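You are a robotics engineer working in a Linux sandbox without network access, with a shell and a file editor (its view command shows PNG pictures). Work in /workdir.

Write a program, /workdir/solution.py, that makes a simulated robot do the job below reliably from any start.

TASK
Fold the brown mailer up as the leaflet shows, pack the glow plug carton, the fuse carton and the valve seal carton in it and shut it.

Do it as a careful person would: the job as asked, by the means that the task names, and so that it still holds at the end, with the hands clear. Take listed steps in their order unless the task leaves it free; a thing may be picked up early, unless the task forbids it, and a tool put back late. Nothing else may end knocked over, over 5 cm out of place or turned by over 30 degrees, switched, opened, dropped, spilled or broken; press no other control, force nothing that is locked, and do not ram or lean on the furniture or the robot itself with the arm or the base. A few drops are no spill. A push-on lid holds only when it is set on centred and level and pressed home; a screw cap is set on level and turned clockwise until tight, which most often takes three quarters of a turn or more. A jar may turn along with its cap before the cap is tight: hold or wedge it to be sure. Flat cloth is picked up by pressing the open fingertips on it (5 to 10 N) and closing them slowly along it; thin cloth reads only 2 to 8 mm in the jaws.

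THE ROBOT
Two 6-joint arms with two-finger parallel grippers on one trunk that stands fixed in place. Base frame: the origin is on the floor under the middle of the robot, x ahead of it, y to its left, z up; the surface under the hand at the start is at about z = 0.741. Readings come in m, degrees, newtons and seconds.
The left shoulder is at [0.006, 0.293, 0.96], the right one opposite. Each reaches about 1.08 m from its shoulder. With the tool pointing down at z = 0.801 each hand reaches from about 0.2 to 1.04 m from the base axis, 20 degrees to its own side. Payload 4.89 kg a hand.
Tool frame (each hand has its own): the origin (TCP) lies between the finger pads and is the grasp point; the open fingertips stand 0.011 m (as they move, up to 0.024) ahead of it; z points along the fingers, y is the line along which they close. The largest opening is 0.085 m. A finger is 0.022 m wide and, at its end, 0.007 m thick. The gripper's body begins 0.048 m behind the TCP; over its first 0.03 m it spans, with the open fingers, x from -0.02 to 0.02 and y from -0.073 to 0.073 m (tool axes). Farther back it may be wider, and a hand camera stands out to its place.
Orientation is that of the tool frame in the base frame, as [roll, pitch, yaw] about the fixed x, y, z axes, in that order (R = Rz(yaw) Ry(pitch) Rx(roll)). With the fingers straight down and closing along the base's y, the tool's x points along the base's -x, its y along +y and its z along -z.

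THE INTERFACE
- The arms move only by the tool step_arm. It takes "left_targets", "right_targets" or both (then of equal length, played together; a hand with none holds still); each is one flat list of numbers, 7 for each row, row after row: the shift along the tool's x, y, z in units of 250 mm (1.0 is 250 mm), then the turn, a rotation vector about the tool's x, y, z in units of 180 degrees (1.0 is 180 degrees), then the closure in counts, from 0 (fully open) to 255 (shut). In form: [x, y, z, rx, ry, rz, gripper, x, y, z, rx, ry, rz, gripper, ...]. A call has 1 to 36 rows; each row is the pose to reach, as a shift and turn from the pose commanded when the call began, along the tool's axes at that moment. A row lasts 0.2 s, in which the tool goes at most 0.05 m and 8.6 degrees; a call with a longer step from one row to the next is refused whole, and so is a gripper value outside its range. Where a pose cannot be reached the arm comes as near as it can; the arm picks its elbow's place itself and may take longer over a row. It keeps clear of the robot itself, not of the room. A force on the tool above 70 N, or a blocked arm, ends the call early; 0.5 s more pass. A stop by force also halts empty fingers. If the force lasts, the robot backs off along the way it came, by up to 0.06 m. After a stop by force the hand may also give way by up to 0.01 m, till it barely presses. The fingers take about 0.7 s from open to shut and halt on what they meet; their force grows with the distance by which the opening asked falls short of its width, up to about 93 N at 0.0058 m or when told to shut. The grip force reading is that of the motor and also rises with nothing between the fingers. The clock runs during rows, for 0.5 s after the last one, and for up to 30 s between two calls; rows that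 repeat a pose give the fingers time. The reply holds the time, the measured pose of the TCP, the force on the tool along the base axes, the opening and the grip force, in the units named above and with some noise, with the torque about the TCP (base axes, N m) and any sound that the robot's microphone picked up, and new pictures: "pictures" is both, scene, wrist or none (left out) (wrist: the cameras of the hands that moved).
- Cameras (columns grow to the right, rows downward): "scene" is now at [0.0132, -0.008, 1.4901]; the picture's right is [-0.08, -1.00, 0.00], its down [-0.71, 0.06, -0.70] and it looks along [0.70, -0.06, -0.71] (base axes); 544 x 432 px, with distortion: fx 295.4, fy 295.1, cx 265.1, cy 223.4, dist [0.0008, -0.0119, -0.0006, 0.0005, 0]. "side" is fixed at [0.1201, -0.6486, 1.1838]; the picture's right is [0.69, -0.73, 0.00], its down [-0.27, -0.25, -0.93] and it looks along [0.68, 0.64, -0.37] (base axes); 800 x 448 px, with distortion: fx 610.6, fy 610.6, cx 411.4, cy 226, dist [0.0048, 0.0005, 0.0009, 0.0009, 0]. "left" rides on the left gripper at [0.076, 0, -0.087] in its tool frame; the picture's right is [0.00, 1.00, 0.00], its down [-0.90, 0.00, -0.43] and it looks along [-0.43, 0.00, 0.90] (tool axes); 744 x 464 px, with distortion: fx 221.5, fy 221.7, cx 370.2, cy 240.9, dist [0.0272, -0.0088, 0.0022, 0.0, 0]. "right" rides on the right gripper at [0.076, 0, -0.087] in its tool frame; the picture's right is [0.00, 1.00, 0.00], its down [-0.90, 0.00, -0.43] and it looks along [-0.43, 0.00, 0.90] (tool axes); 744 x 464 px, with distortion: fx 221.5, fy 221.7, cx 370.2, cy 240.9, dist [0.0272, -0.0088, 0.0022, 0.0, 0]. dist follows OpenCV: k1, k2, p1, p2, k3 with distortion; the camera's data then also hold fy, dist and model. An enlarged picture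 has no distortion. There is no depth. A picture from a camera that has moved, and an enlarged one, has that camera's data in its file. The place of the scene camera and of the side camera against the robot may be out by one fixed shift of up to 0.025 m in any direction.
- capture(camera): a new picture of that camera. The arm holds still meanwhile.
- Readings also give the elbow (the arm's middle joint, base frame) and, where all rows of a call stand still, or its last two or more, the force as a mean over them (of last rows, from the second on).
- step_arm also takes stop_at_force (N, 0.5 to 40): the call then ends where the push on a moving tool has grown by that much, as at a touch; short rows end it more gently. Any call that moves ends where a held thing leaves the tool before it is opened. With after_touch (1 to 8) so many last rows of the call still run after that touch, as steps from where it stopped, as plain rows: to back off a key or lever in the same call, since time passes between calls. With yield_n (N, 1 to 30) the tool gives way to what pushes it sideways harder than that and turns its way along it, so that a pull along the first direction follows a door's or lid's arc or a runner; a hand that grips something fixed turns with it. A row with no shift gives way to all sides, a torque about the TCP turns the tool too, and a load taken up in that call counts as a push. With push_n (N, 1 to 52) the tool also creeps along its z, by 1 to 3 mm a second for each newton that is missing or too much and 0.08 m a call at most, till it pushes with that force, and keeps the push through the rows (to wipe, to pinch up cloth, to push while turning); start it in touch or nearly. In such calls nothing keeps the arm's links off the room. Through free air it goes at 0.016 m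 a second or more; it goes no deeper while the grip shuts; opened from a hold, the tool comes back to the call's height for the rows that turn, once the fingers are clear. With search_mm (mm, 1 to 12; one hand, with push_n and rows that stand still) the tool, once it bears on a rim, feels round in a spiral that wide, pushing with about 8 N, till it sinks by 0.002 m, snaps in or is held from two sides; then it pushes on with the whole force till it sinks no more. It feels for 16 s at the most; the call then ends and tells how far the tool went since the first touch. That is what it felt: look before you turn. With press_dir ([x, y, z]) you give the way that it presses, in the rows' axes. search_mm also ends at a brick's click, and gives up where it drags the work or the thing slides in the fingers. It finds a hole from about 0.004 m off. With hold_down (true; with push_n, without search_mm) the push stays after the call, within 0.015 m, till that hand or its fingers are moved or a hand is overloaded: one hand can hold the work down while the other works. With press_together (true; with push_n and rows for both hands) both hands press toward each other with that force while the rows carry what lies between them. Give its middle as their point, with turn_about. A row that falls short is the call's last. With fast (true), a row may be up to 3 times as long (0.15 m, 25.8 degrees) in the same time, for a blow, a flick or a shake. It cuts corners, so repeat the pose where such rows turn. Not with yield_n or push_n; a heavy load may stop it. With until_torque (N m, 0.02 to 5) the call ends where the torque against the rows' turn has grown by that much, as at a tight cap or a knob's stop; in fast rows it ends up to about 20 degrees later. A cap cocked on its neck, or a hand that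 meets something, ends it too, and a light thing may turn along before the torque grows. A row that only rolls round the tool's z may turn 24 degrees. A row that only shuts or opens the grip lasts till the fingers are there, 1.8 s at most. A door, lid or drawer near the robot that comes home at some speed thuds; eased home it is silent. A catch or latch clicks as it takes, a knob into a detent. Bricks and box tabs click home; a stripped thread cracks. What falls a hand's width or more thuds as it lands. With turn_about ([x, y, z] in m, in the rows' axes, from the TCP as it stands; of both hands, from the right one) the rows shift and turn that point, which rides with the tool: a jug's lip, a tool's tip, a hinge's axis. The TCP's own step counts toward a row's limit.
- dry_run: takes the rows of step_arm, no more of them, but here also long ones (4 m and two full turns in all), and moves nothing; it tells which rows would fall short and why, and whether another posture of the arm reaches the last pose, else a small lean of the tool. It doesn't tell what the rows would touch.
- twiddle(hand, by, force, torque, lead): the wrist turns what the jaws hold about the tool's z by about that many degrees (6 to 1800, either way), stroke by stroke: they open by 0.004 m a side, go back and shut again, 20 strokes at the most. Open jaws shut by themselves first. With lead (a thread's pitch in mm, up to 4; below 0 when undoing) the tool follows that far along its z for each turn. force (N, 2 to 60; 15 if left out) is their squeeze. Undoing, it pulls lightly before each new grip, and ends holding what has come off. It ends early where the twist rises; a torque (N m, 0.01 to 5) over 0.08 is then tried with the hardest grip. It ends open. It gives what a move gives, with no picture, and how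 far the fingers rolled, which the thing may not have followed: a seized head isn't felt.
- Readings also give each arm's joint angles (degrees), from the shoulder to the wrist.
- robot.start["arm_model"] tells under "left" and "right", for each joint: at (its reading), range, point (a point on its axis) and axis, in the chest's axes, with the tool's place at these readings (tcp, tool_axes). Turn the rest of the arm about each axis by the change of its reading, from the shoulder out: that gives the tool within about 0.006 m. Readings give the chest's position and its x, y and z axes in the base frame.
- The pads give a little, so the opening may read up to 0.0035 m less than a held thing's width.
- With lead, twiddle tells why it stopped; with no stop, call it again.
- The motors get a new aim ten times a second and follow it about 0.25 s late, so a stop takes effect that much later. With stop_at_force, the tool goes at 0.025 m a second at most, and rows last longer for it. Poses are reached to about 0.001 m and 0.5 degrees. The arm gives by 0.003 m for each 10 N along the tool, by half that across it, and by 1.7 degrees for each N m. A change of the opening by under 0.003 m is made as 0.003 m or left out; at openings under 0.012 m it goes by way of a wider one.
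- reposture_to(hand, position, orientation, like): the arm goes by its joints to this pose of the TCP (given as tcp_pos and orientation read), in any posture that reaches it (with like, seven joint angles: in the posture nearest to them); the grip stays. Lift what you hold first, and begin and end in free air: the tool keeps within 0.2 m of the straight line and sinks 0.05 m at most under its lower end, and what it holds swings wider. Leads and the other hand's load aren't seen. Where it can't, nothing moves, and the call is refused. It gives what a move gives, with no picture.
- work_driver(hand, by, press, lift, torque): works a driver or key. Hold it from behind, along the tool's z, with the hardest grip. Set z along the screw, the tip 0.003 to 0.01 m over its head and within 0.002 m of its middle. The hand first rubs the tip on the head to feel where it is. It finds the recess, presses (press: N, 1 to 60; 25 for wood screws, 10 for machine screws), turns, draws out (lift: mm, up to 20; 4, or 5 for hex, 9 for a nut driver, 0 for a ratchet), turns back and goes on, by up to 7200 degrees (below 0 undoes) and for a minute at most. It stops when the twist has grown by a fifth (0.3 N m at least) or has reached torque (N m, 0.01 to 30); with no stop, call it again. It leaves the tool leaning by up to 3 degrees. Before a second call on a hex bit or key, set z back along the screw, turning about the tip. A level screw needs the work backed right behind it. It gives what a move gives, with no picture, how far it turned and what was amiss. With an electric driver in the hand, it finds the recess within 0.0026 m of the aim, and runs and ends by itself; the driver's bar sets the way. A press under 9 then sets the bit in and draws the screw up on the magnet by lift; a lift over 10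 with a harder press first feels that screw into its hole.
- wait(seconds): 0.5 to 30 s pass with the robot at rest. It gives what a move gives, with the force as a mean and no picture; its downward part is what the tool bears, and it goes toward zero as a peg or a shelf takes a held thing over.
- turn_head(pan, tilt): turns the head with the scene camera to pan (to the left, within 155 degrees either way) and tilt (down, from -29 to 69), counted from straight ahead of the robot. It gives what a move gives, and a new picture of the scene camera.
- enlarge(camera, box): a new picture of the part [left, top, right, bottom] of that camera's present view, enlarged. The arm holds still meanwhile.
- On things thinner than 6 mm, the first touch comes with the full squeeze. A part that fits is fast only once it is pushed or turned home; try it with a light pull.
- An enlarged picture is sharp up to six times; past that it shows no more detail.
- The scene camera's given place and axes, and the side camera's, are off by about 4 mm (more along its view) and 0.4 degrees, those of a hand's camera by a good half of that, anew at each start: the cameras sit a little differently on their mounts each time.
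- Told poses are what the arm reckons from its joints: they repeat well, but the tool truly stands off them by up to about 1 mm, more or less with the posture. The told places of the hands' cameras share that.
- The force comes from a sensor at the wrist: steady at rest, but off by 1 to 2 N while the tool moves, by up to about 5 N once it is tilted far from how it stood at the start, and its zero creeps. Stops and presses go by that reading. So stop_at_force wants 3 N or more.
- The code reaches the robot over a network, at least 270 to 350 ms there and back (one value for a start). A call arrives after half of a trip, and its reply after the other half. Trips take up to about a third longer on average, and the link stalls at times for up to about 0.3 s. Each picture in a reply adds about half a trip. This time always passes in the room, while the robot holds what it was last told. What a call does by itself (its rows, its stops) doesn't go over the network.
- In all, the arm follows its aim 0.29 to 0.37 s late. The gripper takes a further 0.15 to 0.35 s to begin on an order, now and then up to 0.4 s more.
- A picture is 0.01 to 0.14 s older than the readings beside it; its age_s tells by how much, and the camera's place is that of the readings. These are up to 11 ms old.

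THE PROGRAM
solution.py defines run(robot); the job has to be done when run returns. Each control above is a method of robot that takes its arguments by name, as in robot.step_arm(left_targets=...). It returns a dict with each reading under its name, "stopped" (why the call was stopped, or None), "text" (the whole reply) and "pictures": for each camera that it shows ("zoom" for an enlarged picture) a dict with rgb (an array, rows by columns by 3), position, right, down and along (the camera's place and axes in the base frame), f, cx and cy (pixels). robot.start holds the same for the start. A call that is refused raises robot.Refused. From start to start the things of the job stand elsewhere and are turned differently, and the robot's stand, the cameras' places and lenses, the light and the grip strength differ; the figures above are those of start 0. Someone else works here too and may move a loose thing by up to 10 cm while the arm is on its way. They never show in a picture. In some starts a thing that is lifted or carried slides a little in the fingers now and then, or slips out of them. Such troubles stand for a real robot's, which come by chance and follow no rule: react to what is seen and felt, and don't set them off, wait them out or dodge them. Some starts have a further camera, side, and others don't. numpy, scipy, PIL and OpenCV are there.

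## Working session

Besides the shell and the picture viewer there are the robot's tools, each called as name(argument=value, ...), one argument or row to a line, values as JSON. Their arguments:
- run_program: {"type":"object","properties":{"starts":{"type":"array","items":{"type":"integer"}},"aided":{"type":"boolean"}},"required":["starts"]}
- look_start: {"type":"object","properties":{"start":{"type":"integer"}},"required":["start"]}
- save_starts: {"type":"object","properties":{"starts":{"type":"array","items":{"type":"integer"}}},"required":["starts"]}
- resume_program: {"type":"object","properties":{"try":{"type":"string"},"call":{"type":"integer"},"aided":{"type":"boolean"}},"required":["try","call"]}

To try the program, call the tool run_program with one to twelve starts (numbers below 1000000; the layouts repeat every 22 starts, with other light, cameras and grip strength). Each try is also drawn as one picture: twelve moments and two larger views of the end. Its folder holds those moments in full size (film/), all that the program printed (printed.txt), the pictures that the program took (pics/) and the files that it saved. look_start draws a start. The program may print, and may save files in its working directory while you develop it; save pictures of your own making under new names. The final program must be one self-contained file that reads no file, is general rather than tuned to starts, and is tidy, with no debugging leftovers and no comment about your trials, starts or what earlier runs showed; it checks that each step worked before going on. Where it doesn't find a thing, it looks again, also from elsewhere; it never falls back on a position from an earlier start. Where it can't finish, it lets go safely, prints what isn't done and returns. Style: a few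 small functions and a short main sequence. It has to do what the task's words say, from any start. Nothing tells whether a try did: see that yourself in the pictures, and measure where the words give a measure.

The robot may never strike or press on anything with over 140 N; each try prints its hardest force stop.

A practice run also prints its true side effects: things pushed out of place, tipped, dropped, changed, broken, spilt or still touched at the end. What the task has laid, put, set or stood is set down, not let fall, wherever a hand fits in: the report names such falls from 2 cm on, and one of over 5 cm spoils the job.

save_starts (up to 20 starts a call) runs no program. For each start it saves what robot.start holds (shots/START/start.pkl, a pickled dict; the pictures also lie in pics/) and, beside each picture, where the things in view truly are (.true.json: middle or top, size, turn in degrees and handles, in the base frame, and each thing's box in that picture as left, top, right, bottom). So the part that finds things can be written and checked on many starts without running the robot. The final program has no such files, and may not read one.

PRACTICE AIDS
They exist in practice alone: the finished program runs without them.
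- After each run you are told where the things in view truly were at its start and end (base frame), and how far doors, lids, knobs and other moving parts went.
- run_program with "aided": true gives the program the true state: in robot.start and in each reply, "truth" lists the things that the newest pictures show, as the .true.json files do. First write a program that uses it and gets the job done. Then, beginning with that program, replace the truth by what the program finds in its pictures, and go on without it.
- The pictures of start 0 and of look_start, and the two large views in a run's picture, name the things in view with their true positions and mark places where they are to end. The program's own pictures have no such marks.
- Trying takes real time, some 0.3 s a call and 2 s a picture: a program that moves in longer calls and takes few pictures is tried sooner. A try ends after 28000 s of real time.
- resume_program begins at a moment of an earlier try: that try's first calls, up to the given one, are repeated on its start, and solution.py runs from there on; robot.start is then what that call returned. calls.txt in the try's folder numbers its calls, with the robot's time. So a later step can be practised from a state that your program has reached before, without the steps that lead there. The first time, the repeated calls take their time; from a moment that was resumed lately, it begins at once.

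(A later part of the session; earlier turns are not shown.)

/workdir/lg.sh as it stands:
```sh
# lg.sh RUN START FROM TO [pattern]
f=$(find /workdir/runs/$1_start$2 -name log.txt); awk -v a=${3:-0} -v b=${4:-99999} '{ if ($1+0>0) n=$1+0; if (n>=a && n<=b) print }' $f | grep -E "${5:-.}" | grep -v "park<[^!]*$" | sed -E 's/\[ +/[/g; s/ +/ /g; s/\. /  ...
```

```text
truly, at the end (base frame, m): brown mailer middle [0.671, 0.169, 0.749], turned -90.0 degrees; glow plug carton middle [0.71, 0.184, 0.76], turned -90.0 degrees; brown mailer inside top [0.675, 0.169, 0.75], turned -90.0 degrees; fuse carton middle [0.672, 0.129, 0.758], turned -89.0 degrees; valve seal carton middle [0.661, 0.21, 0.759], turned 0.0 degrees; brown mailer left wall top middle [0.671, 0.264, 0.818], turned to 90.9 degrees (shut 90.0, open 0.0); brown mailer right wall top middle [0.67, 0.074, 0.818], turned to 91.4 degrees (shut 90.0, open 0.0); brown mailer left front ear middle [0.639, 0.264, 0.782], turned to 89.5 degrees (shut 90.0, open 0.0); brown mailer left outer wall middle [0.671, 0.268, 0.784], turned to 89.6 degrees (shut 90.0, open 0.0); brown mailer right front ear middle [0.639, 0.074, 0.782], turned to 89.5 degrees (shut 90.0, open 0.0); brown mailer right outer wall middle [0.67, 0.07, 0.784], turned to 89.6 degrees (shut 90.0, open 0.0); brown mailer left inner wall middle [0.671, 0.26, 0.784], turned to 88.5 degrees (shut 90.0, open 0.0); brown mailer left lid wing middle [0.672, 0.253, 0.79], turned to 95.9 degrees (shut 90.0, open 0.0); brown mailer right inner wall middle [0.67, 0.078, 0.784], turned to 88.0 degrees (shut 90.0, open 0.0); brown mailer right lid wing middle [0.672, 0.084, 0.79], turned to 95.1 degrees (shut 90.0, open 0.0); brown mailer left back ear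 middle [0.701, 0.264, 0.781], turned to 89.5 degrees (shut 90.0, open 0.0)
truly, parts that move: brown mailer left front ear turns from 90 (shut) to 0 (open) degrees: -0 at the start, -0 to 150.5 on the way, 89.5 at the end; brown mailer right inner wall turns from 90 (shut) to 0 (open) degrees: 0 at the start, 0 to 109.4 on the way, 88 at the end; brown mailer right wall top turns from 90 (shut) to 0 (open) degrees: 0 at the start, 0 to 94.8 on the way, 91.4 at the end; brown mailer front wall turns from 90 (shut) to 0 (open) degrees: 0 at the start, -3.9 to 130.1 on the way, 89.3 at the end; brown mailer left outer wall turns from 90 (shut) to 0 (open) degrees: -0 at the start, -0 to 90.7 on the way, 89.6 at the end; brown mailer right front ear turns from 90 (shut) to 0 (open) degrees: -0 at the start, -0 to 150.6 on the way, 89.5 at the end; brown mailer left wall top turns from 90 (shut) to 0 (open) degrees: 0 at the start, 0 to 94.2 on the way, 90.9 at the end; brown mailer left inner wall turns from 90 (shut) to 0 (open) degrees: 0 at the start, 0 to 108.3 on the way, 88.5 at the end
shut 500 [1.4 2.6 0.7] tf=84

start 300004: the program ran to its end; ended at 1021 s after 510 calls; force stops 0; side effects: none; picture: runs/095_start300004/film.png
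truly, at the start (base frame, m): brown mailer middle [0.759, -0.114, 0.737], turned -104.0 degrees; glow plug carton middle [0.75, 0.249, 0.744], turned -100.0 degrees; brown mailer inside top [0.762, -0.115, 0.738], turned -104.0 degrees; fuse carton middle [0.71, -0.464, 0.743], turned 113.0 degrees; valve seal carton middle [0.843, -0.417, 0.744], turned 62.0 degrees; brown mailer right inner wall middle [0.707, -0.316, 0.737], turned to 0.0 degrees (shut 90.0, open 0.0); brown mailer right front ear middle [0.642, -0.209, 0.737], turned to -0.0 degrees (shut 90.0, open 0.0); brown mailer right wall top middle [0.716, -0.28, 0.737], turned to 0.0 degrees (shut 90.0, open 0.0); brown mailer right outer wall middle [0.726, -0.243, 0.737], turned to -0.0 degrees (shut 90.0, open 0.0); brown mailer left front ear middle [0.701, 0.024, 0.737], turned to -0.0 degrees (shut 90.0, open 0.0); brown mailer front wall middle [0.671, -0.092, 0.737], turned to 0.0 degrees (shut 90.0, open 0.0); brown mailer right back ear middle [0.816, -0.253, 0.737], turned to 0.0 degrees (shut 90.0, open 0.0); brown mailer left wall top middle [0.801, 0.051, 0.737], turned to 0.0 degrees (shut 90.0, open 0.0); brown mailer left outer wall middle [0.791, 0.014, 0.737], turned to -0.0 degrees (shut 90.0, open 0.0); brown mailer left inner wall middle [0.81, 0.087, 0.737], turned to 0.0 degrees (shut 90.0, open 0.0); brown mailer back wall middle [0.847, -0.137, 0.737], turned to -0.0 degrees (shut 90.0, open 0.0)
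truly, at the end (base frame, m): brown mailer middle [0.682, 0.162, 0.737], turned -90.0 degrees; glow plug carton middle [0.721, 0.176, 0.747], turned -90.0 degrees; brown mailer inside top [0.686, 0.162, 0.738], turned -90.0 degrees; fuse carton middle [0.682, 0.126, 0.746], turned 89.0 degrees; valve seal carton middle [0.676, 0.207, 0.747], turned 0.0 degrees; brown mailer left wall top middle [0.683, 0.258, 0.806], turned to 90.9 degrees (shut 90.0, open 0.0); brown mailer right wall top middle [0.681, 0.067, 0.806], turned to 90.0 degrees (shut 90.0, open 0.0); brown mailer left front ear middle [0.651, 0.258, 0.77], turned to 89.5 degrees (shut 90.0, open 0.0); brown mailer right front ear middle [0.65, 0.067, 0.77], turned to 89.5 degrees (shut 90.0, open 0.0); brown mailer left outer wall middle [0.683, 0.261, 0.772], turned to 89.6 degrees (shut 90.0, open 0.0); brown mailer right outer wall middle [0.681, 0.064, 0.772], turned to 89.6 degrees (shut 90.0, open 0.0); brown mailer left inner wall middle [0.683, 0.254, 0.772], turned to 88.5 degrees (shut 90.0, open 0.0); brown mailer left lid wing middle [0.684, 0.247, 0.778], turned to 94.8 degrees (shut 90.0, open 0.0); brown mailer right inner wall middle [0.681, 0.071, 0.772], turned to 89.4 degrees (shut 90.0, open 0.0); brown mailer right lid wing middle [0.683, 0.078, 0.778], turned to 96.0 degrees (shut 90.0, open 0.0); brown mailer left back ear middle [0.713, 0.257, 0.77], turned to 89.5 degrees (shut 90.0, open 0.0)
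truly, parts that move: brown mailer right inner wall turns from 90 (shut) to 0 (open) degrees: 0 at the start, 0 to 106.3 on the way, 89.4 at the end; brown mailer right front ear turns from 90 (shut) to 0 (open) degrees: -0 at the start, -0 to 150.2 on the way, 89.5 at the end; brown mailer right wall top turns from 90 (shut) to 0 (open) degrees: 0 at the start, 0 to 92.6 on the way, 90 at the end; brown mailer right outer wall turns from 90 (shut) to 0 (open) degrees: -0 at the start, -0 to 90.4 on the way, 89.6 at the end; brown mailer left front ear turns from 90 (shut) to 0 (open) degrees: -0 at the start, -0 to 150.6 on the way, 89.5 at the end; brown mailer front wall turns from 90 (shut) to 0 (open) degrees: 0 at the start, -3.6 to 132.3 on the way, 89.3 at the end; brown mailer right back ear turns from 90 (shut) to 0 (open) degrees: 0 at the start, -21 to 152.6 on the way, 89.5 at the end; brown mailer left wall top turns from 90 (shut) to 0 (open) degrees: 0 at the start, 0 to 94.9 on the way, 90.9 at the end
shut 510 [1.  1.  0.8] tf=83

start 300005: the program ran to its end; ended at 1151 s after 543 calls; force stops 0; side effects: none; picture: runs/095_start300005/film.png
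truly, at the start (base frame, m): brown mailer middle [0.729, 0.082, 0.744], turned -78.0 degrees; glow plug carton middle [0.885, 0.375, 0.751], turned -20.0 degrees; brown mailer inside top [0.733, 0.083, 0.746], turned -78.0 degrees; fuse carton middle [0.663, -0.215, 0.751], turned 168.0 degrees; valve seal carton middle [0.932, -0.108, 0.751], turned -174.0 degrees; brown mailer left inner wall middle [0.686, 0.286, 0.744], turned to 0.0 degrees (shut 90.0, open 0.0); brown mailer left wall top middle [0.694, 0.249, 0.744], turned to 0.0 degrees (shut 90.0, open 0.0); brown mailer left outer wall middle [0.702, 0.212, 0.744], turned to -0.0 degrees (shut 90.0, open 0.0); brown mailer left front ear middle [0.617, 0.181, 0.744], turned to -0.0 degrees (shut 90.0, open 0.0); brown mailer left back ear middle [0.792, 0.218, 0.744], turned to 0.0 degrees (shut 90.0, open 0.0); brown mailer right inner wall middle [0.772, -0.122, 0.744], turned to 0.0 degrees (shut 90.0, open 0.0); brown mailer right wall top middle [0.764, -0.085, 0.744], turned to 0.0 degrees (shut 90.0, open 0.0); brown mailer right front ear middle [0.666, -0.054, 0.744], turned to -0.0 degrees (shut 90.0, open 0.0); brown mailer front wall middle [0.64, 0.063, 0.744], turned to 0.0 degrees (shut 90.0, open 0.0); brown mailer right outer wall middle [0.756, -0.048, 0.744], turned to -0.0 degrees (shut 90.0, open 0.0); brown mailer left lid wing middle [0.882, 0.229, 0.744], turned to 0.0 degrees (shut 90.0, open 0.0)
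truly, at the end (base frame, m): brown mailer middle [0.696, 0.169, 0.744], turned -90.0 degrees; glow plug carton middle [0.735, 0.178, 0.754], turned -90.0 degrees; brown mailer inside top [0.7, 0.169, 0.746], turned -90.0 degrees; fuse carton middle [0.693, 0.132, 0.754], turned 91.0 degrees; valve seal carton middle [0.686, 0.212, 0.754], turned -180.0 degrees; brown mailer left wall top middle [0.697, 0.264, 0.813], turned to 90.9 degrees (shut 90.0, open 0.0); brown mailer right wall top middle [0.696, 0.074, 0.814], turned to 89.5 degrees (shut 90.0, open 0.0); brown mailer left front ear middle [0.665, 0.264, 0.778], turned to 89.5 degrees (shut 90.0, open 0.0); brown mailer left outer wall middle [0.697, 0.268, 0.779], turned to 89.6 degrees (shut 90.0, open 0.0); brown mailer right front ear middle [0.664, 0.074, 0.778], turned to 89.5 degrees (shut 90.0, open 0.0); brown mailer right outer wall middle [0.696, 0.071, 0.779], turned to 89.6 degrees (shut 90.0, open 0.0); brown mailer left inner wall middle [0.697, 0.261, 0.779], turned to 88.5 degrees (shut 90.0, open 0.0); brown mailer left lid wing middle [0.698, 0.254, 0.786], turned to 95.3 degrees (shut 90.0, open 0.0); brown mailer right inner wall middle [0.696, 0.078, 0.78], turned to 89.9 degrees (shut 90.0, open 0.0); brown mailer right lid wing middle [0.698, 0.085, 0.786], turned to 96.2 degrees (shut 90.0, open 0.0); brown mailer left back ear middle [0.727, 0.264, 0.777], turned to 89.5 degrees (shut 90.0, open 0.0)
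truly, parts that move: brown mailer left inner wall turns from 90 (shut) to 0 (open) degrees: 0 at the start, 0 to 109.2 on the way, 88.5 at the end; brown mailer left wall top turns from 90 (shut) to 0 (open) degrees: 0 at the start, 0 to 94.9 on the way, 90.9 at the end; brown mailer left outer wall turns from 90 (shut) to 0 (open) degrees: -0 at the start, -0 to 90.3 on the way, 89.6 at the end; brown mailer left front ear turns from 90 (shut) to 0 (open) degrees: -0 at the start, -0 to 149.6 on the way, 89.5 at the end; brown mailer left back ear turns from 90 (shut) to 0 (open) degrees: 0 at the start, -19.6 to 152.2 on the way, 89.5 at the end; brown mailer right inner wall turns from 90 (shut) to 0 (open) degrees: 0 at the start, 0 to 110.5 on the way, 89.9 at the end; brown mailer right wall top turns from 90 (shut) to 0 (open) degrees: 0 at the start, 0 to 93.3 on the way, 89.5 at the end; brown mailer right front ear turns from 90 (shut) to 0 (open) degrees: -0 at the start, -0 to 150.4 on the way, 89.5 at the end
shut 543 [1.5 1.8 0.7]

start 300006: the program ran to its end; ended at 1117 s after 542 calls; force stops 0; side effects: none; picture: runs/095_start300006/film.png
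truly, at the start (base frame, m): brown mailer middle [0.868, 0.075, 0.741], turned 60.0 degrees; glow plug carton middle [0.846, 0.332, 0.748], turned -77.0 degrees; brown mailer inside top [0.864, 0.077, 0.742], turned 60.0 degrees; fuse carton middle [0.764, -0.259, 0.748], turned -75.0 degrees; valve seal carton middle [0.956, -0.307, 0.748], turned -37.0 degrees; brown mailer tuck flap middle [0.637, 0.208, 0.741], turned to -0.0 degrees (shut 90.0, open 0.0); brown mailer lid middle [0.711, 0.166, 0.741], turned to -0.0 degrees (shut 90.0, open 0.0); brown mailer left lid wing middle [0.655, 0.068, 0.741], turned to 0.0 degrees (shut 90.0, open 0.0); brown mailer right lid wing middle [0.768, 0.263, 0.741], turned to 0.0 degrees (shut 90.0, open 0.0); brown mailer left inner wall middle [0.764, -0.105, 0.741], turned to 0.0 degrees (shut 90.0, open 0.0); brown mailer back wall middle [0.789, 0.121, 0.741], turned to -0.0 degrees (shut 90.0, open 0.0); brown mailer left wall top middle [0.782, -0.073, 0.741], turned to 0.0 degrees (shut 90.0, open 0.0); brown mailer left back ear middle [0.73, 0.016, 0.741], turned to 0.0 degrees (shut 90.0, open 0.0); brown mailer right back ear middle [0.85, 0.224, 0.741], turned to 0.0 degrees (shut 90.0, open 0.0); brown mailer left outer wall middle [0.801, -0.04, 0.741], turned to -0.0 degrees (shut 90.0, open 0.0); brown mailer left front ear middle [0.885, -0.073, 0.741], turned to -0.0 degrees (shut 90.0, open 0.0)
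truly, at the end (base frame, m): brown mailer middle [0.711, 0.178, 0.741], turned -90.0 degrees; glow plug carton middle [0.719, 0.163, 0.751], turned -51.0 degrees; brown mailer inside top [0.715, 0.178, 0.742], turned -90.0 degrees; fuse carton middle [0.705, 0.136, 0.764], turned -86.0 degrees; valve seal carton middle [0.704, 0.229, 0.762], turned -3.0 degrees; brown mailer left wall top middle [0.711, 0.273, 0.81], turned to 91.1 degrees (shut 90.0, open 0.0); brown mailer right wall top middle [0.711, 0.083, 0.81], turned to 90.1 degrees (shut 90.0, open 0.0); brown mailer left front ear middle [0.68, 0.273, 0.774], turned to 89.5 degrees (shut 90.0, open 0.0); brown mailer left outer wall middle [0.711, 0.276, 0.776], turned to 89.6 degrees (shut 90.0, open 0.0); brown mailer right front ear middle [0.679, 0.083, 0.774], turned to 89.5 degrees (shut 90.0, open 0.0); brown mailer right outer wall middle [0.711, 0.079, 0.776], turned to 89.6 degrees (shut 90.0, open 0.0); brown mailer left inner wall middle [0.711, 0.269, 0.776], turned to 88.3 degrees (shut 90.0, open 0.0); brown mailer left lid wing middle [0.713, 0.262, 0.782], turned to 96.0 degrees (shut 90.0, open 0.0); brown mailer right inner wall middle [0.711, 0.087, 0.776], turned to 89.3 degrees (shut 90.0, open 0.0); brown mailer right lid wing middle [0.713, 0.093, 0.782], turned to 95.7 degrees (shut 90.0, open 0.0); brown mailer left back ear middle [0.742, 0.273, 0.774], turned to 89.5 degrees (shut 90.0, open 0.0)
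truly, parts that move: brown mailer tuck flap turns from 90 (shut) to 0 (open) degrees: -0 at the start, -0 to 115.1 on the way, 88.1 at the end; brown mailer lid turns from 90 (shut) to 0 (open) degrees: -0 at the start, -22.6 to 91.5 on the way, 91.5 at the end; brown mailer left lid wing turns from 90 (shut) to 0 (open) degrees: 0 at the start, 0 to 167.7 on the way, 96 at the end; brown mailer right lid wing turns from 90 (shut) to 0 (open) degrees: 0 at the start, 0 to 167.1 on the way, 95.7 at the end; brown mailer left inner wall turns from 90 (shut) to 0 (open) degrees: 0 at the start, 0 to 109.2 on the way, 88.3 at the end; brown mailer back wall turns from 90 (shut) to 0 (open) degrees: -0 at the start, -0.9 to 145.3 on the way, 90.9 at the end; brown mailer left wall top turns from 90 (shut) to 0 (open) degrees: 0 at the start, 0 to 94.6 on the way, 91.1 at the end; brown mailer left back ear turns from 90 (shut) to 0 (open) degrees: 0 at the start, -22.6 to 151.9 on the way, 89.5 at the end
shut 542 [2.1 1.9 0.5]

start 300007: the program ran to its end; ended at 952 s after 455 calls; force stops 0; side effects: none; picture: runs/095_start300007/film.png
truly, at the start (base frame, m): brown mailer middle [0.763, -0.166, 0.744], turned -86.0 degrees; glow plug carton middle [0.783, 0.22, 0.752], turned 109.0 degrees; brown mailer inside top [0.767, -0.166, 0.746], turned -86.0 degrees; fuse carton middle [0.9, -0.389, 0.751], turned 21.0 degrees; valve seal carton middle [0.72, -0.479, 0.752], turned -54.0 degrees; brown mailer left inner wall middle [0.75, 0.041, 0.744], turned to 0.0 degrees (shut 90.0, open 0.0); brown mailer left wall top middle [0.752, 0.004, 0.744], turned to 0.0 degrees (shut 90.0, open 0.0); brown mailer left outer wall middle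 [0.755, -0.034, 0.744], turned to -0.0 degrees (shut 90.0, open 0.0); brown mailer left front ear middle [0.666, -0.052, 0.744], turned to -0.0 degrees (shut 90.0, open 0.0); brown mailer right front ear middle [0.681, -0.292, 0.744], turned to -0.0 degrees (shut 90.0, open 0.0); brown mailer left back ear middle [0.845, -0.041, 0.744], turned to 0.0 degrees (shut 90.0, open 0.0); brown mailer right inner wall middle [0.776, -0.374, 0.744], turned to 0.0 degrees (shut 90.0, open 0.0); brown mailer right wall top middle [0.774, -0.337, 0.744], turned to 0.0 degrees (shut 90.0, open 0.0); brown mailer left lid wing middle [0.936, -0.042, 0.744], turned to 0.0 degrees (shut 90.0, open 0.0); brown mailer front wall middle [0.673, -0.172, 0.744], turned to 0.0 degrees (shut 90.0, open 0.0); brown mailer right outer wall middle [0.772, -0.299, 0.744], turned to -0.0 degrees (shut 90.0, open 0.0)
truly, at the end (base frame, m): brown mailer middle [0.715, 0.164, 0.744], turned -90.0 degrees; glow plug carton middle [0.755, 0.18, 0.755], turned 90.0 degrees; brown mailer inside top [0.719, 0.164, 0.746], turned -90.0 degrees; fuse carton middle [0.715, 0.123, 0.754], turned 90.0 degrees; valve seal carton middle [0.708, 0.205, 0.755], turned 0.0 degrees; brown mailer left wall top middle [0.716, 0.259, 0.813], turned to 91.4 degrees (shut 90.0, open 0.0); brown mailer right wall top middle [0.715, 0.069, 0.813], turned to 90.3 degrees (shut 90.0, open 0.0); brown mailer left front ear middle [0.684, 0.259, 0.778], turned to 89.5 degrees (shut 90.0, open 0.0); brown mailer right front ear middle [0.683, 0.069, 0.778], turned to 89.5 degrees (shut 90.0, open 0.0); brown mailer left outer wall middle [0.716, 0.262, 0.779], turned to 89.6 degrees (shut 90.0, open 0.0); brown mailer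 right outer wall middle [0.715, 0.065, 0.779], turned to 89.6 degrees (shut 90.0, open 0.0); brown mailer left inner wall middle [0.716, 0.255, 0.779], turned to 88.0 degrees (shut 90.0, open 0.0); brown mailer left lid wing middle [0.717, 0.249, 0.786], turned to 95.0 degrees (shut 90.0, open 0.0); brown mailer right inner wall middle [0.715, 0.072, 0.779], turned to 89.1 degrees (shut 90.0, open 0.0); brown mailer right lid wing middle [0.716, 0.08, 0.786], turned to 96.2 degrees (shut 90.0, open 0.0); brown mailer left back ear middle [0.746, 0.259, 0.777], turned to 89.5 degrees (shut 90.0, open 0.0)
truly, parts that move: brown mailer left inner wall turns from 90 (shut) to 0 (open) degrees: 0 at the start, 0 to 110.3 on the way, 88 at the end; brown mailer left wall top turns from 90 (shut) to 0 (open) degrees: 0 at the start, 0 to 94.9 on the way, 91.4 at the end; brown mailer left outer wall turns from 90 (shut) to 0 (open) degrees: -0 at the start, -0 to 90.3 on the way, 89.6 at the end; brown mailer left front ear turns from 90 (shut) to 0 (open) degrees: -0 at the start, -0 to 150.1 on the way, 89.5 at the end; brown mailer right front ear turns from 90 (shut) to 0 (open) degrees: -0 at the start, -0 to 149.3 on the way, 89.5 at the end; brown mailer left back ear turns from 90 (shut) to 0 (open) degrees: 0 at the start, -23.9 to 150.9 on the way, 89.5 at the end; brown mailer right inner wall turns from 90 (shut) to 0 (open) degrees: 0 at the start, 0 to 110.8 on the way, 89.1 at the end; brown mailer right wall top turns from 90 (shut) to 0 (open) degrees: 0 at the start, 0 to 93.7 on the way, 90.3 at the end
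shut 455 [1.4 2.3 0.5]

start 300008: the program ran to its end; ended at 1133 s after 532 calls; force stops 0; side effects: none; picture: runs/095_start300008/film.png
truly, at the start (base frame, m): brown mailer middle [0.81, -0.209, 0.738], turned 135.0 degrees; glow plug carton middle [0.834, 0.135, 0.746], turned -128.0 degrees; brown mailer inside top [0.807, -0.212, 0.739], turned 135.0 degrees; fuse carton middle [0.796, -0.557, 0.745], turned -92.0 degrees; valve seal carton middle [1.021, -0.54, 0.745], turned 58.0 degrees; brown mailer tuck flap middle [0.622, -0.397, 0.738], turned to -0.0 degrees (shut 90.0, open 0.0); brown mailer lid middle [0.683, -0.337, 0.738], turned to -0.0 degrees (shut 90.0, open 0.0); brown mailer right inner wall middle [0.663, -0.062, 0.738], turned to 0.0 degrees (shut 90.0, open 0.0); brown mailer right lid wing middle [0.603, -0.257, 0.738], turned to 0.0 degrees (shut 90.0, open 0.0); brown mailer right wall top middle [0.689, -0.088, 0.738], turned to -0.0 degrees (shut 90.0, open 0.0); brown mailer left lid wing middle [0.762, -0.416, 0.738], turned to 0.0 degrees (shut 90.0, open 0.0); brown mailer right outer wall middle [0.716, -0.115, 0.738], turned to -0.0 degrees (shut 90.0, open 0.0); brown mailer back wall middle [0.746, -0.274, 0.738], turned to -0.0 degrees (shut 90.0, open 0.0); brown mailer right front ear middle [0.789, -0.061, 0.738], turned to -0.0 degrees (shut 90.0, open 0.0); brown mailer right back ear middle [0.662, -0.188, 0.738], turned to 0.0 degrees (shut 90.0, open 0.0); brown mailer left back ear middle [0.832, -0.357, 0.738], turned to 0.0 degrees (shut 90.0, open 0.0)
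truly, at the end (base frame, m): brown mailer middle [0.774, 0.155, 0.738], turned -91.0 degrees; glow plug carton middle [0.813, 0.166, 0.749], turned 89.0 degrees; brown mailer inside top [0.778, 0.155, 0.739], turned -91.0 degrees; fuse carton middle [0.773, 0.123, 0.748], turned -91.0 degrees; valve seal carton middle [0.765, 0.197, 0.748], turned 0.0 degrees; brown mailer left wall top middle [0.776, 0.251, 0.807], turned to 90.7 degrees (shut 90.0, open 0.0); brown mailer right wall top middle [0.772, 0.06, 0.807], turned to 88.9 degrees (shut 90.0, open 0.0); brown mailer left front ear middle [0.744, 0.251, 0.771], turned to 89.5 degrees (shut 90.0, open 0.0); brown mailer left outer wall middle [0.776, 0.254, 0.773], turned to 89.6 degrees (shut 90.0, open 0.0); brown mailer right front ear middle [0.741, 0.061, 0.771], turned to 89.5 degrees (shut 90.0, open 0.0); brown mailer right outer wall middle [0.772, 0.057, 0.773], turned to 89.6 degrees (shut 90.0, open 0.0); brown mailer left inner wall middle [0.776, 0.247, 0.773], turned to 88.8 degrees (shut 90.0, open 0.0); brown mailer left lid wing middle [0.777, 0.24, 0.779], turned to 95.7 degrees (shut 90.0, open 0.0); brown mailer right inner wall middle [0.772, 0.064, 0.773], turned to 90.5 degrees (shut 90.0, open 0.0); brown mailer right lid wing middle [0.774, 0.071, 0.779], turned to 95.9 degrees (shut 90.0, open 0.0); brown mailer left back ear middle [0.807, 0.25, 0.771], turned to 89.5 degrees (shut 90.0, open 0.0)
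truly, parts that move: brown mailer tuck flap turns from 90 (shut) to 0 (open) degrees: -0 at the start, -0 to 111.5 on the way, 88.1 at the end; brown mailer lid turns from 90 (shut) to 0 (open) degrees: -0 at the start, -21.5 to 91.5 on the way, 91.5 at the end; brown mailer right inner wall turns from 90 (shut) to 0 (open) degrees: 0 at the start, -0.2 to 109.5 on the way, 90.5 at the end; brown mailer right lid wing turns from 90 (shut) to 0 (open) degrees: 0 at the start, 0 to 167.7 on the way, 95.9 at the end; brown mailer right wall top turns from 90 (shut) to 0 (open) degrees: -0 at the start, -0.2 to 92.5 on the way, 88.9 at the end; brown mailer left lid wing turns from 90 (shut) to 0 (open) degrees: 0 at the start, -0.9 to 167.4 on the way, 95.7 at the end; brown mailer right outer wall turns from 90 (shut) to 0 (open) degrees: -0 at the start, -0 to 90.2 on the way, 89.6 at the end; brown mailer back wall turns from 90 (shut) to 0 (open) degrees: -0 at the start, -0.6 to 145 on the way, 90.9 at the end
shut 532 [1.6 1.8 0.5] l=105

start 300009: the program ran to its end; ended at 1090 s after 519 calls; force stops 0; side effects: none; picture: runs/095_start300009/film.png
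truly, at the start (base frame, m): brown mailer middle [0.74, -0.24, 0.75], turned -109.0 degrees; glow plug carton middle [0.772, 0.214, 0.757], turned 146.0 degrees; brown mailer inside top [0.744, -0.242, 0.751], turned -109.0 degrees; fuse carton middle [0.642, -0.569, 0.757], turned -132.0 degrees; valve seal carton middle [0.81, -0.537, 0.756], turned 123.0 degrees; brown mailer left front ear middle [0.694, -0.098, 0.75], turned to -0.0 degrees (shut 90.0, open 0.0); brown mailer left inner wall middle [0.807, -0.044, 0.75], turned to 0.0 degrees (shut 90.0, open 0.0); brown mailer left wall top middle [0.795, -0.079, 0.75], turned to 0.0 degrees (shut 90.0, open 0.0); brown mailer left outer wall middle [0.783, -0.115, 0.75], turned to -0.0 degrees (shut 90.0, open 0.0); brown mailer front wall middle [0.654, -0.211, 0.75], turned to 0.0 degrees (shut 90.0, open 0.0); brown mailer right inner wall middle [0.672, -0.437, 0.75], turned to 0.0 degrees (shut 90.0, open 0.0); brown mailer right front ear middle [0.616, -0.325, 0.75], turned to -0.0 degrees (shut 90.0, open 0.0); brown mailer right wall top middle [0.684, -0.402, 0.75], turned to 0.0 degrees (shut 90.0, open 0.0); brown mailer right outer wall middle [0.697, -0.366, 0.75], turned to -0.0 degrees (shut 90.0, open 0.0)
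truly, at the end (base frame, m): brown mailer middle [0.697, 0.164, 0.75], turned -90.0 degrees; glow plug carton middle [0.736, 0.178, 0.76], turned 90.0 degrees; brown mailer inside top [0.701, 0.164, 0.751], turned -90.0 degrees; fuse carton middle [0.695, 0.127, 0.76], turned -90.0 degrees; valve seal carton middle [0.69, 0.21, 0.759], turned 180.0 degrees; brown mailer left wall top middle [0.697, 0.259, 0.819], turned to 90.6 degrees (shut 90.0, open 0.0); brown mailer right wall top middle [0.697, 0.069, 0.819], turned to 90.9 degrees (shut 90.0, open 0.0); brown mailer left front ear middle [0.666, 0.259, 0.783], turned to 89.5 degrees (shut 90.0, open 0.0); brown mailer left outer wall middle [0.697, 0.262, 0.785], turned to 89.6 degrees (shut 90.0, open 0.0); brown mailer right front ear middle [0.665, 0.069, 0.783], turned to 89.5 degrees (shut 90.0, open 0.0); brown mailer right outer wall middle [0.697, 0.065, 0.785], turned to 89.6 degrees (shut 90.0, open 0.0); brown mailer left inner wall middle [0.697, 0.255, 0.785], turned to 88.8 degrees (shut 90.0, open 0.0); brown mailer left lid wing middle [0.699, 0.248, 0.791], turned to 95.6 degrees (shut 90.0, open 0.0); brown mailer right inner wall middle [0.697, 0.072, 0.785], turned to 88.5 degrees (shut 90.0, open 0.0); brown mailer right lid wing middle [0.698, 0.079, 0.791], turned to 95.5 degrees (shut 90.0, open 0.0); brown mailer left back ear middle [0.728, 0.259, 0.783], turned to 89.5 degrees (shut 90.0, open 0.0)
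truly, parts that move: brown mailer left front ear turns from 90 (shut) to 0 (open) degrees: -0 at the start, -0.6 to 150.4 on the way, 89.5 at the end; brown mailer left inner wall turns from 90 (shut) to 0 (open) degrees: 0 at the start, 0 to 110.2 on the way, 88.8 at the end; brown mailer left wall top turns from 90 (shut) to 0 (open) degrees: 0 at the start, 0 to 93.2 on the way, 90.6 at the end; brown mailer left outer wall turns from 90 (shut) to 0 (open) degrees: -0 at the start, -0 to 90.3 on the way, 89.6 at the end; brown mailer front wall turns from 90 (shut) to 0 (open) degrees: 0 at the start, -3.6 to 134.4 on the way, 89.3 at the end; brown mailer right inner wall turns from 90 (shut) to 0 (open) degrees: 0 at the start, 0 to 109.8 on the way, 88.5 at the end; brown mailer right front ear turns from 90 (shut) to 0 (open) degrees: -0 at the start, -0.6 to 150.9 on the way, 89.5 at the end; brown mailer right wall top turns from 90 (shut) to 0 (open) degrees: 0 at the start, 0 to 93.3 on the way, 90.9 at the end
shut 519 [1.2 1.7 0.6] tf=83
```

```bash
cd /workdir; f=runs/095_start300001/log.txt; a=$(grep "STAGE pack" $f | head -1| cut -d' ' -f1); sh lg.sh 095 300001 $a $((a+110)) . 190 | grep -v close_gently | head -70
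```

```text
221 LOOK drop_wall<close_left_side q0.50 moved [-1 -0.1] 0.1 err [0.5 -0.9 -0.1]
221 ==== STAGE pack
222 488s look_for_cartons<pack | l [-172.2 -115.1 328.5] F[0 1 0] w85.3 g0.0 | r [227.8 -137 329.4] F[-1 0 -1] w85.3 g0.1
225 LOOK look_for_cartons<pack q0.55 moved [0.2 0.5] 0.1 err [0.8 -0.4 -0.3]
 carton glow plug [-293 113] 66 [32.1 112.4 18.8] q0.62 err [0.7 1.7 -0.2 0.1 -1.6 -0.2]
 carton fuse [310 76] -88 [64.7 42.1 15.5] q0.65 err [-0.5 -0.8 -0.1 -0.3 0.1 0.5]
 carton valve seal [359 187] -69 [48.4 61.8 16.5] q0.52 err [-2 0.6 1 -0.6 0.8 0.5]
226 496s take<handle | l [-294 113.7 60.4] F[-1 1 2] w85.3 g0.0
 carton glow plug [-280 140] 64 [31.5 105.7 18.2] q0.30 err [0.4 -67.7 0.4 -0.5 -8.3 -0.8]
229 502s look_for_cartons<handle | l [-173.9 -116.4 328.9] F[-1 -1 0] w85.3 g0.2 | r [227.4 -137.9 329.3] F[-1 0 -1] w85.3 g0.0
232 LOOK look_for_cartons<handle q0.53 moved [0.1 0 ] -0.0 err [0.8 -0.4 -0.3]
 carton glow plug [-218 110] 64 [32.1 113.3 18.7] q0.59 err [0.3 1 0.4 0.1 -0.7 -0.3]
 carton fuse [310 76] -88 [64.6 42 15.5] q0.65 err [-0.5 -0.8 -0.1 -0.4 -0 0.5]
 carton valve seal [359 187] -69 [48.4 61.8 16.5] q0.52 err [-2 0.4 1 -0.6 0.8 0.5]
233 510s take<handle | l [-216 113.2 79.1] F[-6 6 35] w85.3 g0.0
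 carton glow plug [-219 111] 64 [31.9 112.5 18.3] q0.81 err [0 -0.4 0.2 -0.1 -1.5 -0.7]
235 512s take<handle | l [-223.3 117.5 59.1] F[-13 12 53] w52.1 g0.1
236 514s take<handle | l [-222.5 117.9 57.1] F[-1 1 1] w52.1 g0.1 !! STOP stopped in row 3 (left hand): the force on the tool changed by ASKED; the commanded pose now lies on the row's line,
238 520s look_for_cartons<handle | l [-173.6 -115.8 328.1] F[0 0 0] w85.3 g0.0 | r [225.5 -137.1 328.1] F[-2 0 0] w85.3 g0.0
241 LOOK look_for_cartons<handle q0.53 moved [-2.1 7.9] 2.4 err [0.3 0.3 0 ]
 carton glow plug [-211 111] 62 [32.2 113.3 18.7] q0.58 err [0.5 1.2 0.2 0.2 -0.7 -0.3]
 carton fuse [315 55] -91 [64.4 42.7 15.4] q0.65 err [-0.5 -0.7 -0.8 -0.6 0.7 0.4]
 carton valve seal [368 164] -72 [48.5 61.5 16.5] q0.52 err [-2.2 0.6 1 -0.5 0.5 0.5]
242 527s take<handle | l [-209.9 114.3 79.8] F[-6 5 38] w85.3 g0.0
 carton glow plug [-212 112] 62 [31.8 112.9 18.3] q0.82 err [0.2 -0.1 0.3 -0.2 -1.1 -0.7]
244 530s take<handle | l [-221 118.9 60.4] F[-14 12 56] w52.4 g0.1
245 531s take<handle | l [-223.9 121.7 56.3] F[0 1 1] w52.4 g0.1 !! STOP stopped in row 3 (left hand): the force on the tool changed by ASKED; the commanded pose now lies on the row's line, 
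247 537s look_for_cartons<handle | l [-175.7 -115.8 328.8] F[0 0 -1] w85.3 g0.1 | r [222.3 -154.3 328.6] F[-1 0 -1] w85.3 g0.1
250 LOOK look_for_cartons<handle q0.53 moved [6.5 9.4] 1.8 err [0.9 0.2 -0.3]
 carton glow plug [-214 109] 60 [32.1 113.3 18.8] q0.60 err [0.1 1 0.3 0.1 -0.7 -0.2]
 carton fuse [310 37] -93 [64.8 42.8 15.4] q0.66 err [-0 -0.8 -0.7 -0.2 0.8 0.4]
 carton valve seal [367 143] -73 [48.4 61.6 16.6] q0.52 err [-1.9 0.4 1 -0.6 0.6 0.6]
251 544s take<handle | l [-213.4 112.2 79.4] F[-6 6 37] w85.3 g0.1
 carton glow plug [-212 120] 78 [30.1 107.8 17.7] q0.48 err [-11.1 0.9 18.5 -1.9 -6.2 -1.3]
253 547s take<handle | l [-212.5 120 27.9] F[-1 1 0] w50.5 g0.0
254 549s take<handle | l [-212.7 120.4 21.4] F[0 1 2] w50.5 g0.5 !! STOP stopped in row 4 (left hand): the force on the tool changed by ASKED; the commanded pose now lies on the row's line, 
256 556s look_for_cartons<handle | l [-186.2 -120.3 329.1] F[0 0 -1] w85.3 g0.1 | r [211.3 -170.9 328.4] F[-1 0 0] w85.3 g0.1
259 LOOK look_for_cartons<handle q0.24 moved [13.5 97.7] 1.2 err [0.3 57.5 -0.1] fw=84/90 bw=92/-110
260 560s look_for_cartons<handle | l [-352.9 -58 328.7] F[0 1 0] w85.3 g0.0 | r [380.3 -169 328.7] F[-1 0 0] w85.3 g0.0
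263 LOOK look_for_cartons<handle q0.23 moved [0.3 -0.5] -0.1 err [0.5 57 -0.3] bw=91/-109 l=1/115
264 565s look_for_cartons<handle | l [-123.2 -144.9 328.1] F[0 0 0] w85.3 g0.1 | r [134.8 -182.5 328.2] F[-1 0 0] w85.3 g0.1
267 LOOK look_for_cartons<handle q0.25 moved [1.5 0.7] 0.3 err [2.4 57.6 0.1] bw=92/-110
 carton glow plug [-230 17] 58 [31.9 113.1 18.5] q0.63 err [-0.1 0.3 0 -0.1 -0.9 -0.5]
 carton fuse [293 -69] -93 [65.1 41.5 15.3] q0.63 err [-0.5 -1 0.6 0.1 -0.5 0.3]
 carton valve seal [352 37] -75 [48.7 61.5 16.3] q0.55 err [-1.9 0.2 0.5 -0.3 0.5 0.3]
268 572s take<handle | l [-230.2 16.4 59.8] F[0 1 0] w85.3 g0.1
 carton glow plug [-231 17] 58 [31.7 111.7 18.4] q0.77 err [0.2 -0.4 0 -0.3 -2.3 -0.6]
270 575s take<handle | l [-231.1 16.5 28.2] F[-1 1 1] w52.1 g0.1
271 577s take<handle | l [-231.2 16.7 6.8] F[0 1 1] w52.1 g0.1
272 580s take<handle | l [-231.5 16.9 5.9] F[0 1 1] w38.1 g0.1
289 614s take<handle | l [-231.8 16.5 34.8] F[0 1 -1] w32.5 g1.9
291 621s carry<put_in | l [-240.7 -20.6 35.3] F[1 0 -1] w32.5 g2.0
294 LOOK put_in<handle q0.18 moved [1.1 -0.2] -0.1 err [3.3 57.4 0.1] l=0/-152
297 LOOK put_in<handle q0.18 moved [-0.3 -0.1] -0.0 err [2.9 57.3 0.1] l=-0/-152
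300 LOOK put_in<handle q0.18 moved [0.2 -0.1] -0.1 err [3 57.2 -0 ] l=-1/-152
301 631s let_go<persist | l [-241.3 -21.1 4.7] F[0 0 -1] w32.5 g2.5 !! STOP stopped in row 9 (left hand): the force on the tool changed by ASKED; the commanded pose now lies on the row's lin
302 633s let_go<persist | l [-241.8 -21 6.9] F[0 0 0] w48.0 g0.1
303 638s let_go<persist | l [-265.4 -20.7 94 ] F[0 0 -1] w48.0 g0.1
305 645s persist | l [-208.3 -213.4 328.4] F[0 -1 -1] w84.9 g0.1 | r [190.3 -272.6 328.8] F[-1 0 0] w85.3 g0.1
308 LOOK persist q0.31 moved [-2.6 -0.6] 0.5 err [0.8 56.6 0.3] bw=96/-110 l=80/nan tf=88/nan llw=4/nan rlw=4/nan
308 ==== STAGE pack
309 651s look_for_cartons<pack | l [-207.3 -211.1 328.4] F[0 -1 -1] w84.9 g0.1 | r [190.7 -273.5 328.8] F[-1 0 0] w85.3 g0.0
312 LOOK look_for_cartons<pack q0.30 moved [0.1 0.3] 0.1 err [1 56.8 0.4] bw=96/-110
 carton glow plug [-239 -18] 90 [32.3 113 18.2] q0.64 err [0.4 -0 -0.2 0.3 -1 -0.8]
 carton fuse [294 -70] -94 [63.6 42.6 15.6] q0.65 err [-0.3 -0.5 -0.4 -1.4 0.6 0.6]
 carton valve seal [354 36] -75 [48.6 61.7 16.6] q0.52 err [-1.9 0.8 1.2 -0.4 0.7 0.6]
313 658s take<handle | l [-239.2 -18.9 59.6] F[0 0 -1] w84.9 g0.0
 carton glow plug [-239 -18] -91 [32.1 113.2 18.4] q0.84 err [-0.5 0.1 -0.5 0.1 -0.8 -0.6]
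315 661s take<handle | l [-239.3 -18.8 28.9] F[0 0 0] w52.1 g0.1
316 663s take<handle | l [-239 -18.4 7.5] F[0 0 0] w52.1 g0.0
```

```bash
cd /workdir && f=runs/095_start300006/log.txt; a=$(grep "STAGE pack" $f | head -1| cut -d' ' -f1); sh lg.sh 095 300006 $a $((a+55)) . 190 | head -60
```

```text
293 LOOK drop_wall<close_left_side q0.50 moved [-1.2 -0.4] 0.1 err [0.7 0.8 -0.3]
293 ==== STAGE pack
294 636s look_for_cartons<pack | l [-141.1 -146 331.8] F[-1 0 -2] w84.7 g0.0 | r [255.9 -167.3 331.8] F[-1 1 0] w85.1 g0.0
297 LOOK look_for_cartons<pack q0.53 moved [-0.4 1 ] 0.2 err [0.3 1.7 -0.1]
 carton glow plug [-403 118] 1 [30.4 109.2 18.3] q0.61 err [1.8 -0.7 -0.4 -1.6 -0.8 1.3]
 carton fuse [328 32] 12 [66.5 42.2 15.8] q0.63 err [-1.5 -2.1 0.5 0.5 -0.8 -0.2]
 carton valve seal [387 219] -42 [49.5 62.2 16.8] q0.54 err [-0.3 -1.7 -1.2 -0.5 1.2 -1.2]
298 643s take<handle | l [-402.5 118.3 60.2] F[-1 0 -2] w84.7 g0.1
 carton glow plug [-401 117] 1 [31.2 109.5 18.1] q0.80 err [0.4 0.9 -0.2 -0.8 -0.5 1.1]
300 645s take<handle | l [-401.4 116.6 28.8] F[0 1 -2] w52.1 g0.0
301 647s take<handle | l [-401.3 116.9 7.4] F[-1 0 -1] w52.1 g0.1
302 650s take<handle | l [-401.3 116.6 6.6] F[-1 0 -2] w35.9 g0.1
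303 653s close_gently<take | l [-401.3 116.7 6.7] F[-1 1 -2] w38.0 g0.0
304 654s close_gently<take | l [-401.3 116.8 6.4] F[-1 0 -2] w34.8 g0.1
305 656s close_gently<take | l [-401.3 116.7 6.6] F[-1 0 -2] w36.9 g0.1
306 658s close_gently<take | l [-401.3 116.8 6.3] F[-1 0 -2] w34.0 g0.1
307 661s close_gently<take | l [-401.3 116.7 6.6] F[-1 0 -2] w36.9 g0.2
308 662s close_gently<take | l [-401.3 116.8 6.3] F[-1 0 -2] w34.0 g0.0
309 665s close_gently<take | l [-401.3 116.7 6.5] F[-1 0 -2] w35.9 g0.1
310 666s close_gently<take | l [-401.3 116.7 6.2] F[-1 0 -2] w32.9 g0.0
311 669s close_gently<take | l [-401.3 116.8 6.4] F[-1 1 -2] w34.8 g0.1
312 670s close_gently<take | l [-401.3 116.8 6.1] F[-1 1 -2] w31.9 g0.0
313 673s close_gently<take | l [-401.3 116.8 6.4] F[-1 1 -2] w34.8 g0.0
314 675s close_gently<take | l [-401.3 116.8 6.1] F[-1 0 -2] w31.9 g0.0
315 677s close_gently<take | l [-401.3 116.8 6.3] F[-1 0 -2] w34.0 g0.1
316 678s close_gently<take | l [-401.3 116.9 6.2] F[-1 0 -2] w31.5 g1.6
317 681s close_gently<take | l [-401.3 116.7 6.2] F[-1 0 -2] w33.3 g0.0
318 683s close_gently<take | l [-401.3 116.8 6.1] F[-1 0 -2] w31.5 g3.6
319 684s take<handle | l [-401.4 117.1 36 ] F[-1 0 -2] w31.5 g3.5
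321 690s carry<put_in | l [-240.3 -20 36 ] F[0 1 0] w31.5 g3.5
324 LOOK put_in<handle q0.40 moved [0.1 -0.4] -0.1 err [0.4 1.3 -0.2]
325 694s carry<put_in | l [-240.6 -20 98.4] F[0 0 0] w31.5 g3.5
326 696s carry<put_in | l [15.6 -16 97 ] F[0 0 0] w31.5 g3.2
327 699s carry<set_down | l [15.8 3.2 36.7] F[-1 0 -1] w31.5 g3.7
328 702s set_down<put_in | l [15.6 2.6 12.4] F[-1 0 -1] w31.5 g3.5
329 703s set_down<put_in | l [15.6 2.6 12.7] F[-1 0 0] w31.5 g3.7
330 705s set_down<put_in | l [15.6 2.3 9.6] F[-1 1 -1] w31.5 g3.2 !! STOP stopped in row 3 (left hand): the force on the tool changed by ASKED; the commanded pose now lies on the row's line,
331 706s set_down<put_in | l [15.4 2.3 10.3] F[-1 1 0] w37.2 g0.0
332 708s set_down<put_in | l [-6.1 -6.1 91.9] F[0 0 0] w37.2 g0.0
334 714s hold_rim<square_up | r [164.5 19.9 122.1] F[1 -2 2]
335 716s press<hold_rim | r [94.1 18.9 89.8] F[2 -3 3]
336 718s press<hold_rim | r [94.4 19.3 75.3] F[2 -4 11]
337 719s bear<press | r [95 19 74.7] F[3 -6 18]
338 721s bear<press | r [95.3 20 73.5] F[3 -4 21]
341 LOOK hold_rim<square_up q0.53 moved [0.2 -0.5] 0.3 err [0.7 0.8 0.1]
 inside g[16 4 11.5] y41 t0
342 726s square_up<put_in | l [34.3 -27.8 44.5] F[0 0 0] | r [95.7 20.1 73.3] F[3 -3 19]
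343 729s square_up<put_in | l [27.8 -22 10 ] F[0 0 0] !! STOP stopped in row 13 (left hand): the force on the tool changed by ASKED; the commanded pose now lies on the row's line, as far alo
344 730s square_up<put_in | l [28.4 -25.9 9.9] F[0 0 0]
345 732s square_up<put_in | l [28.1 -46.8 94.3] F[0 0 0]
346 734s release<square_up | r [95.4 19.8 103 ] F[2 -2 2]
```

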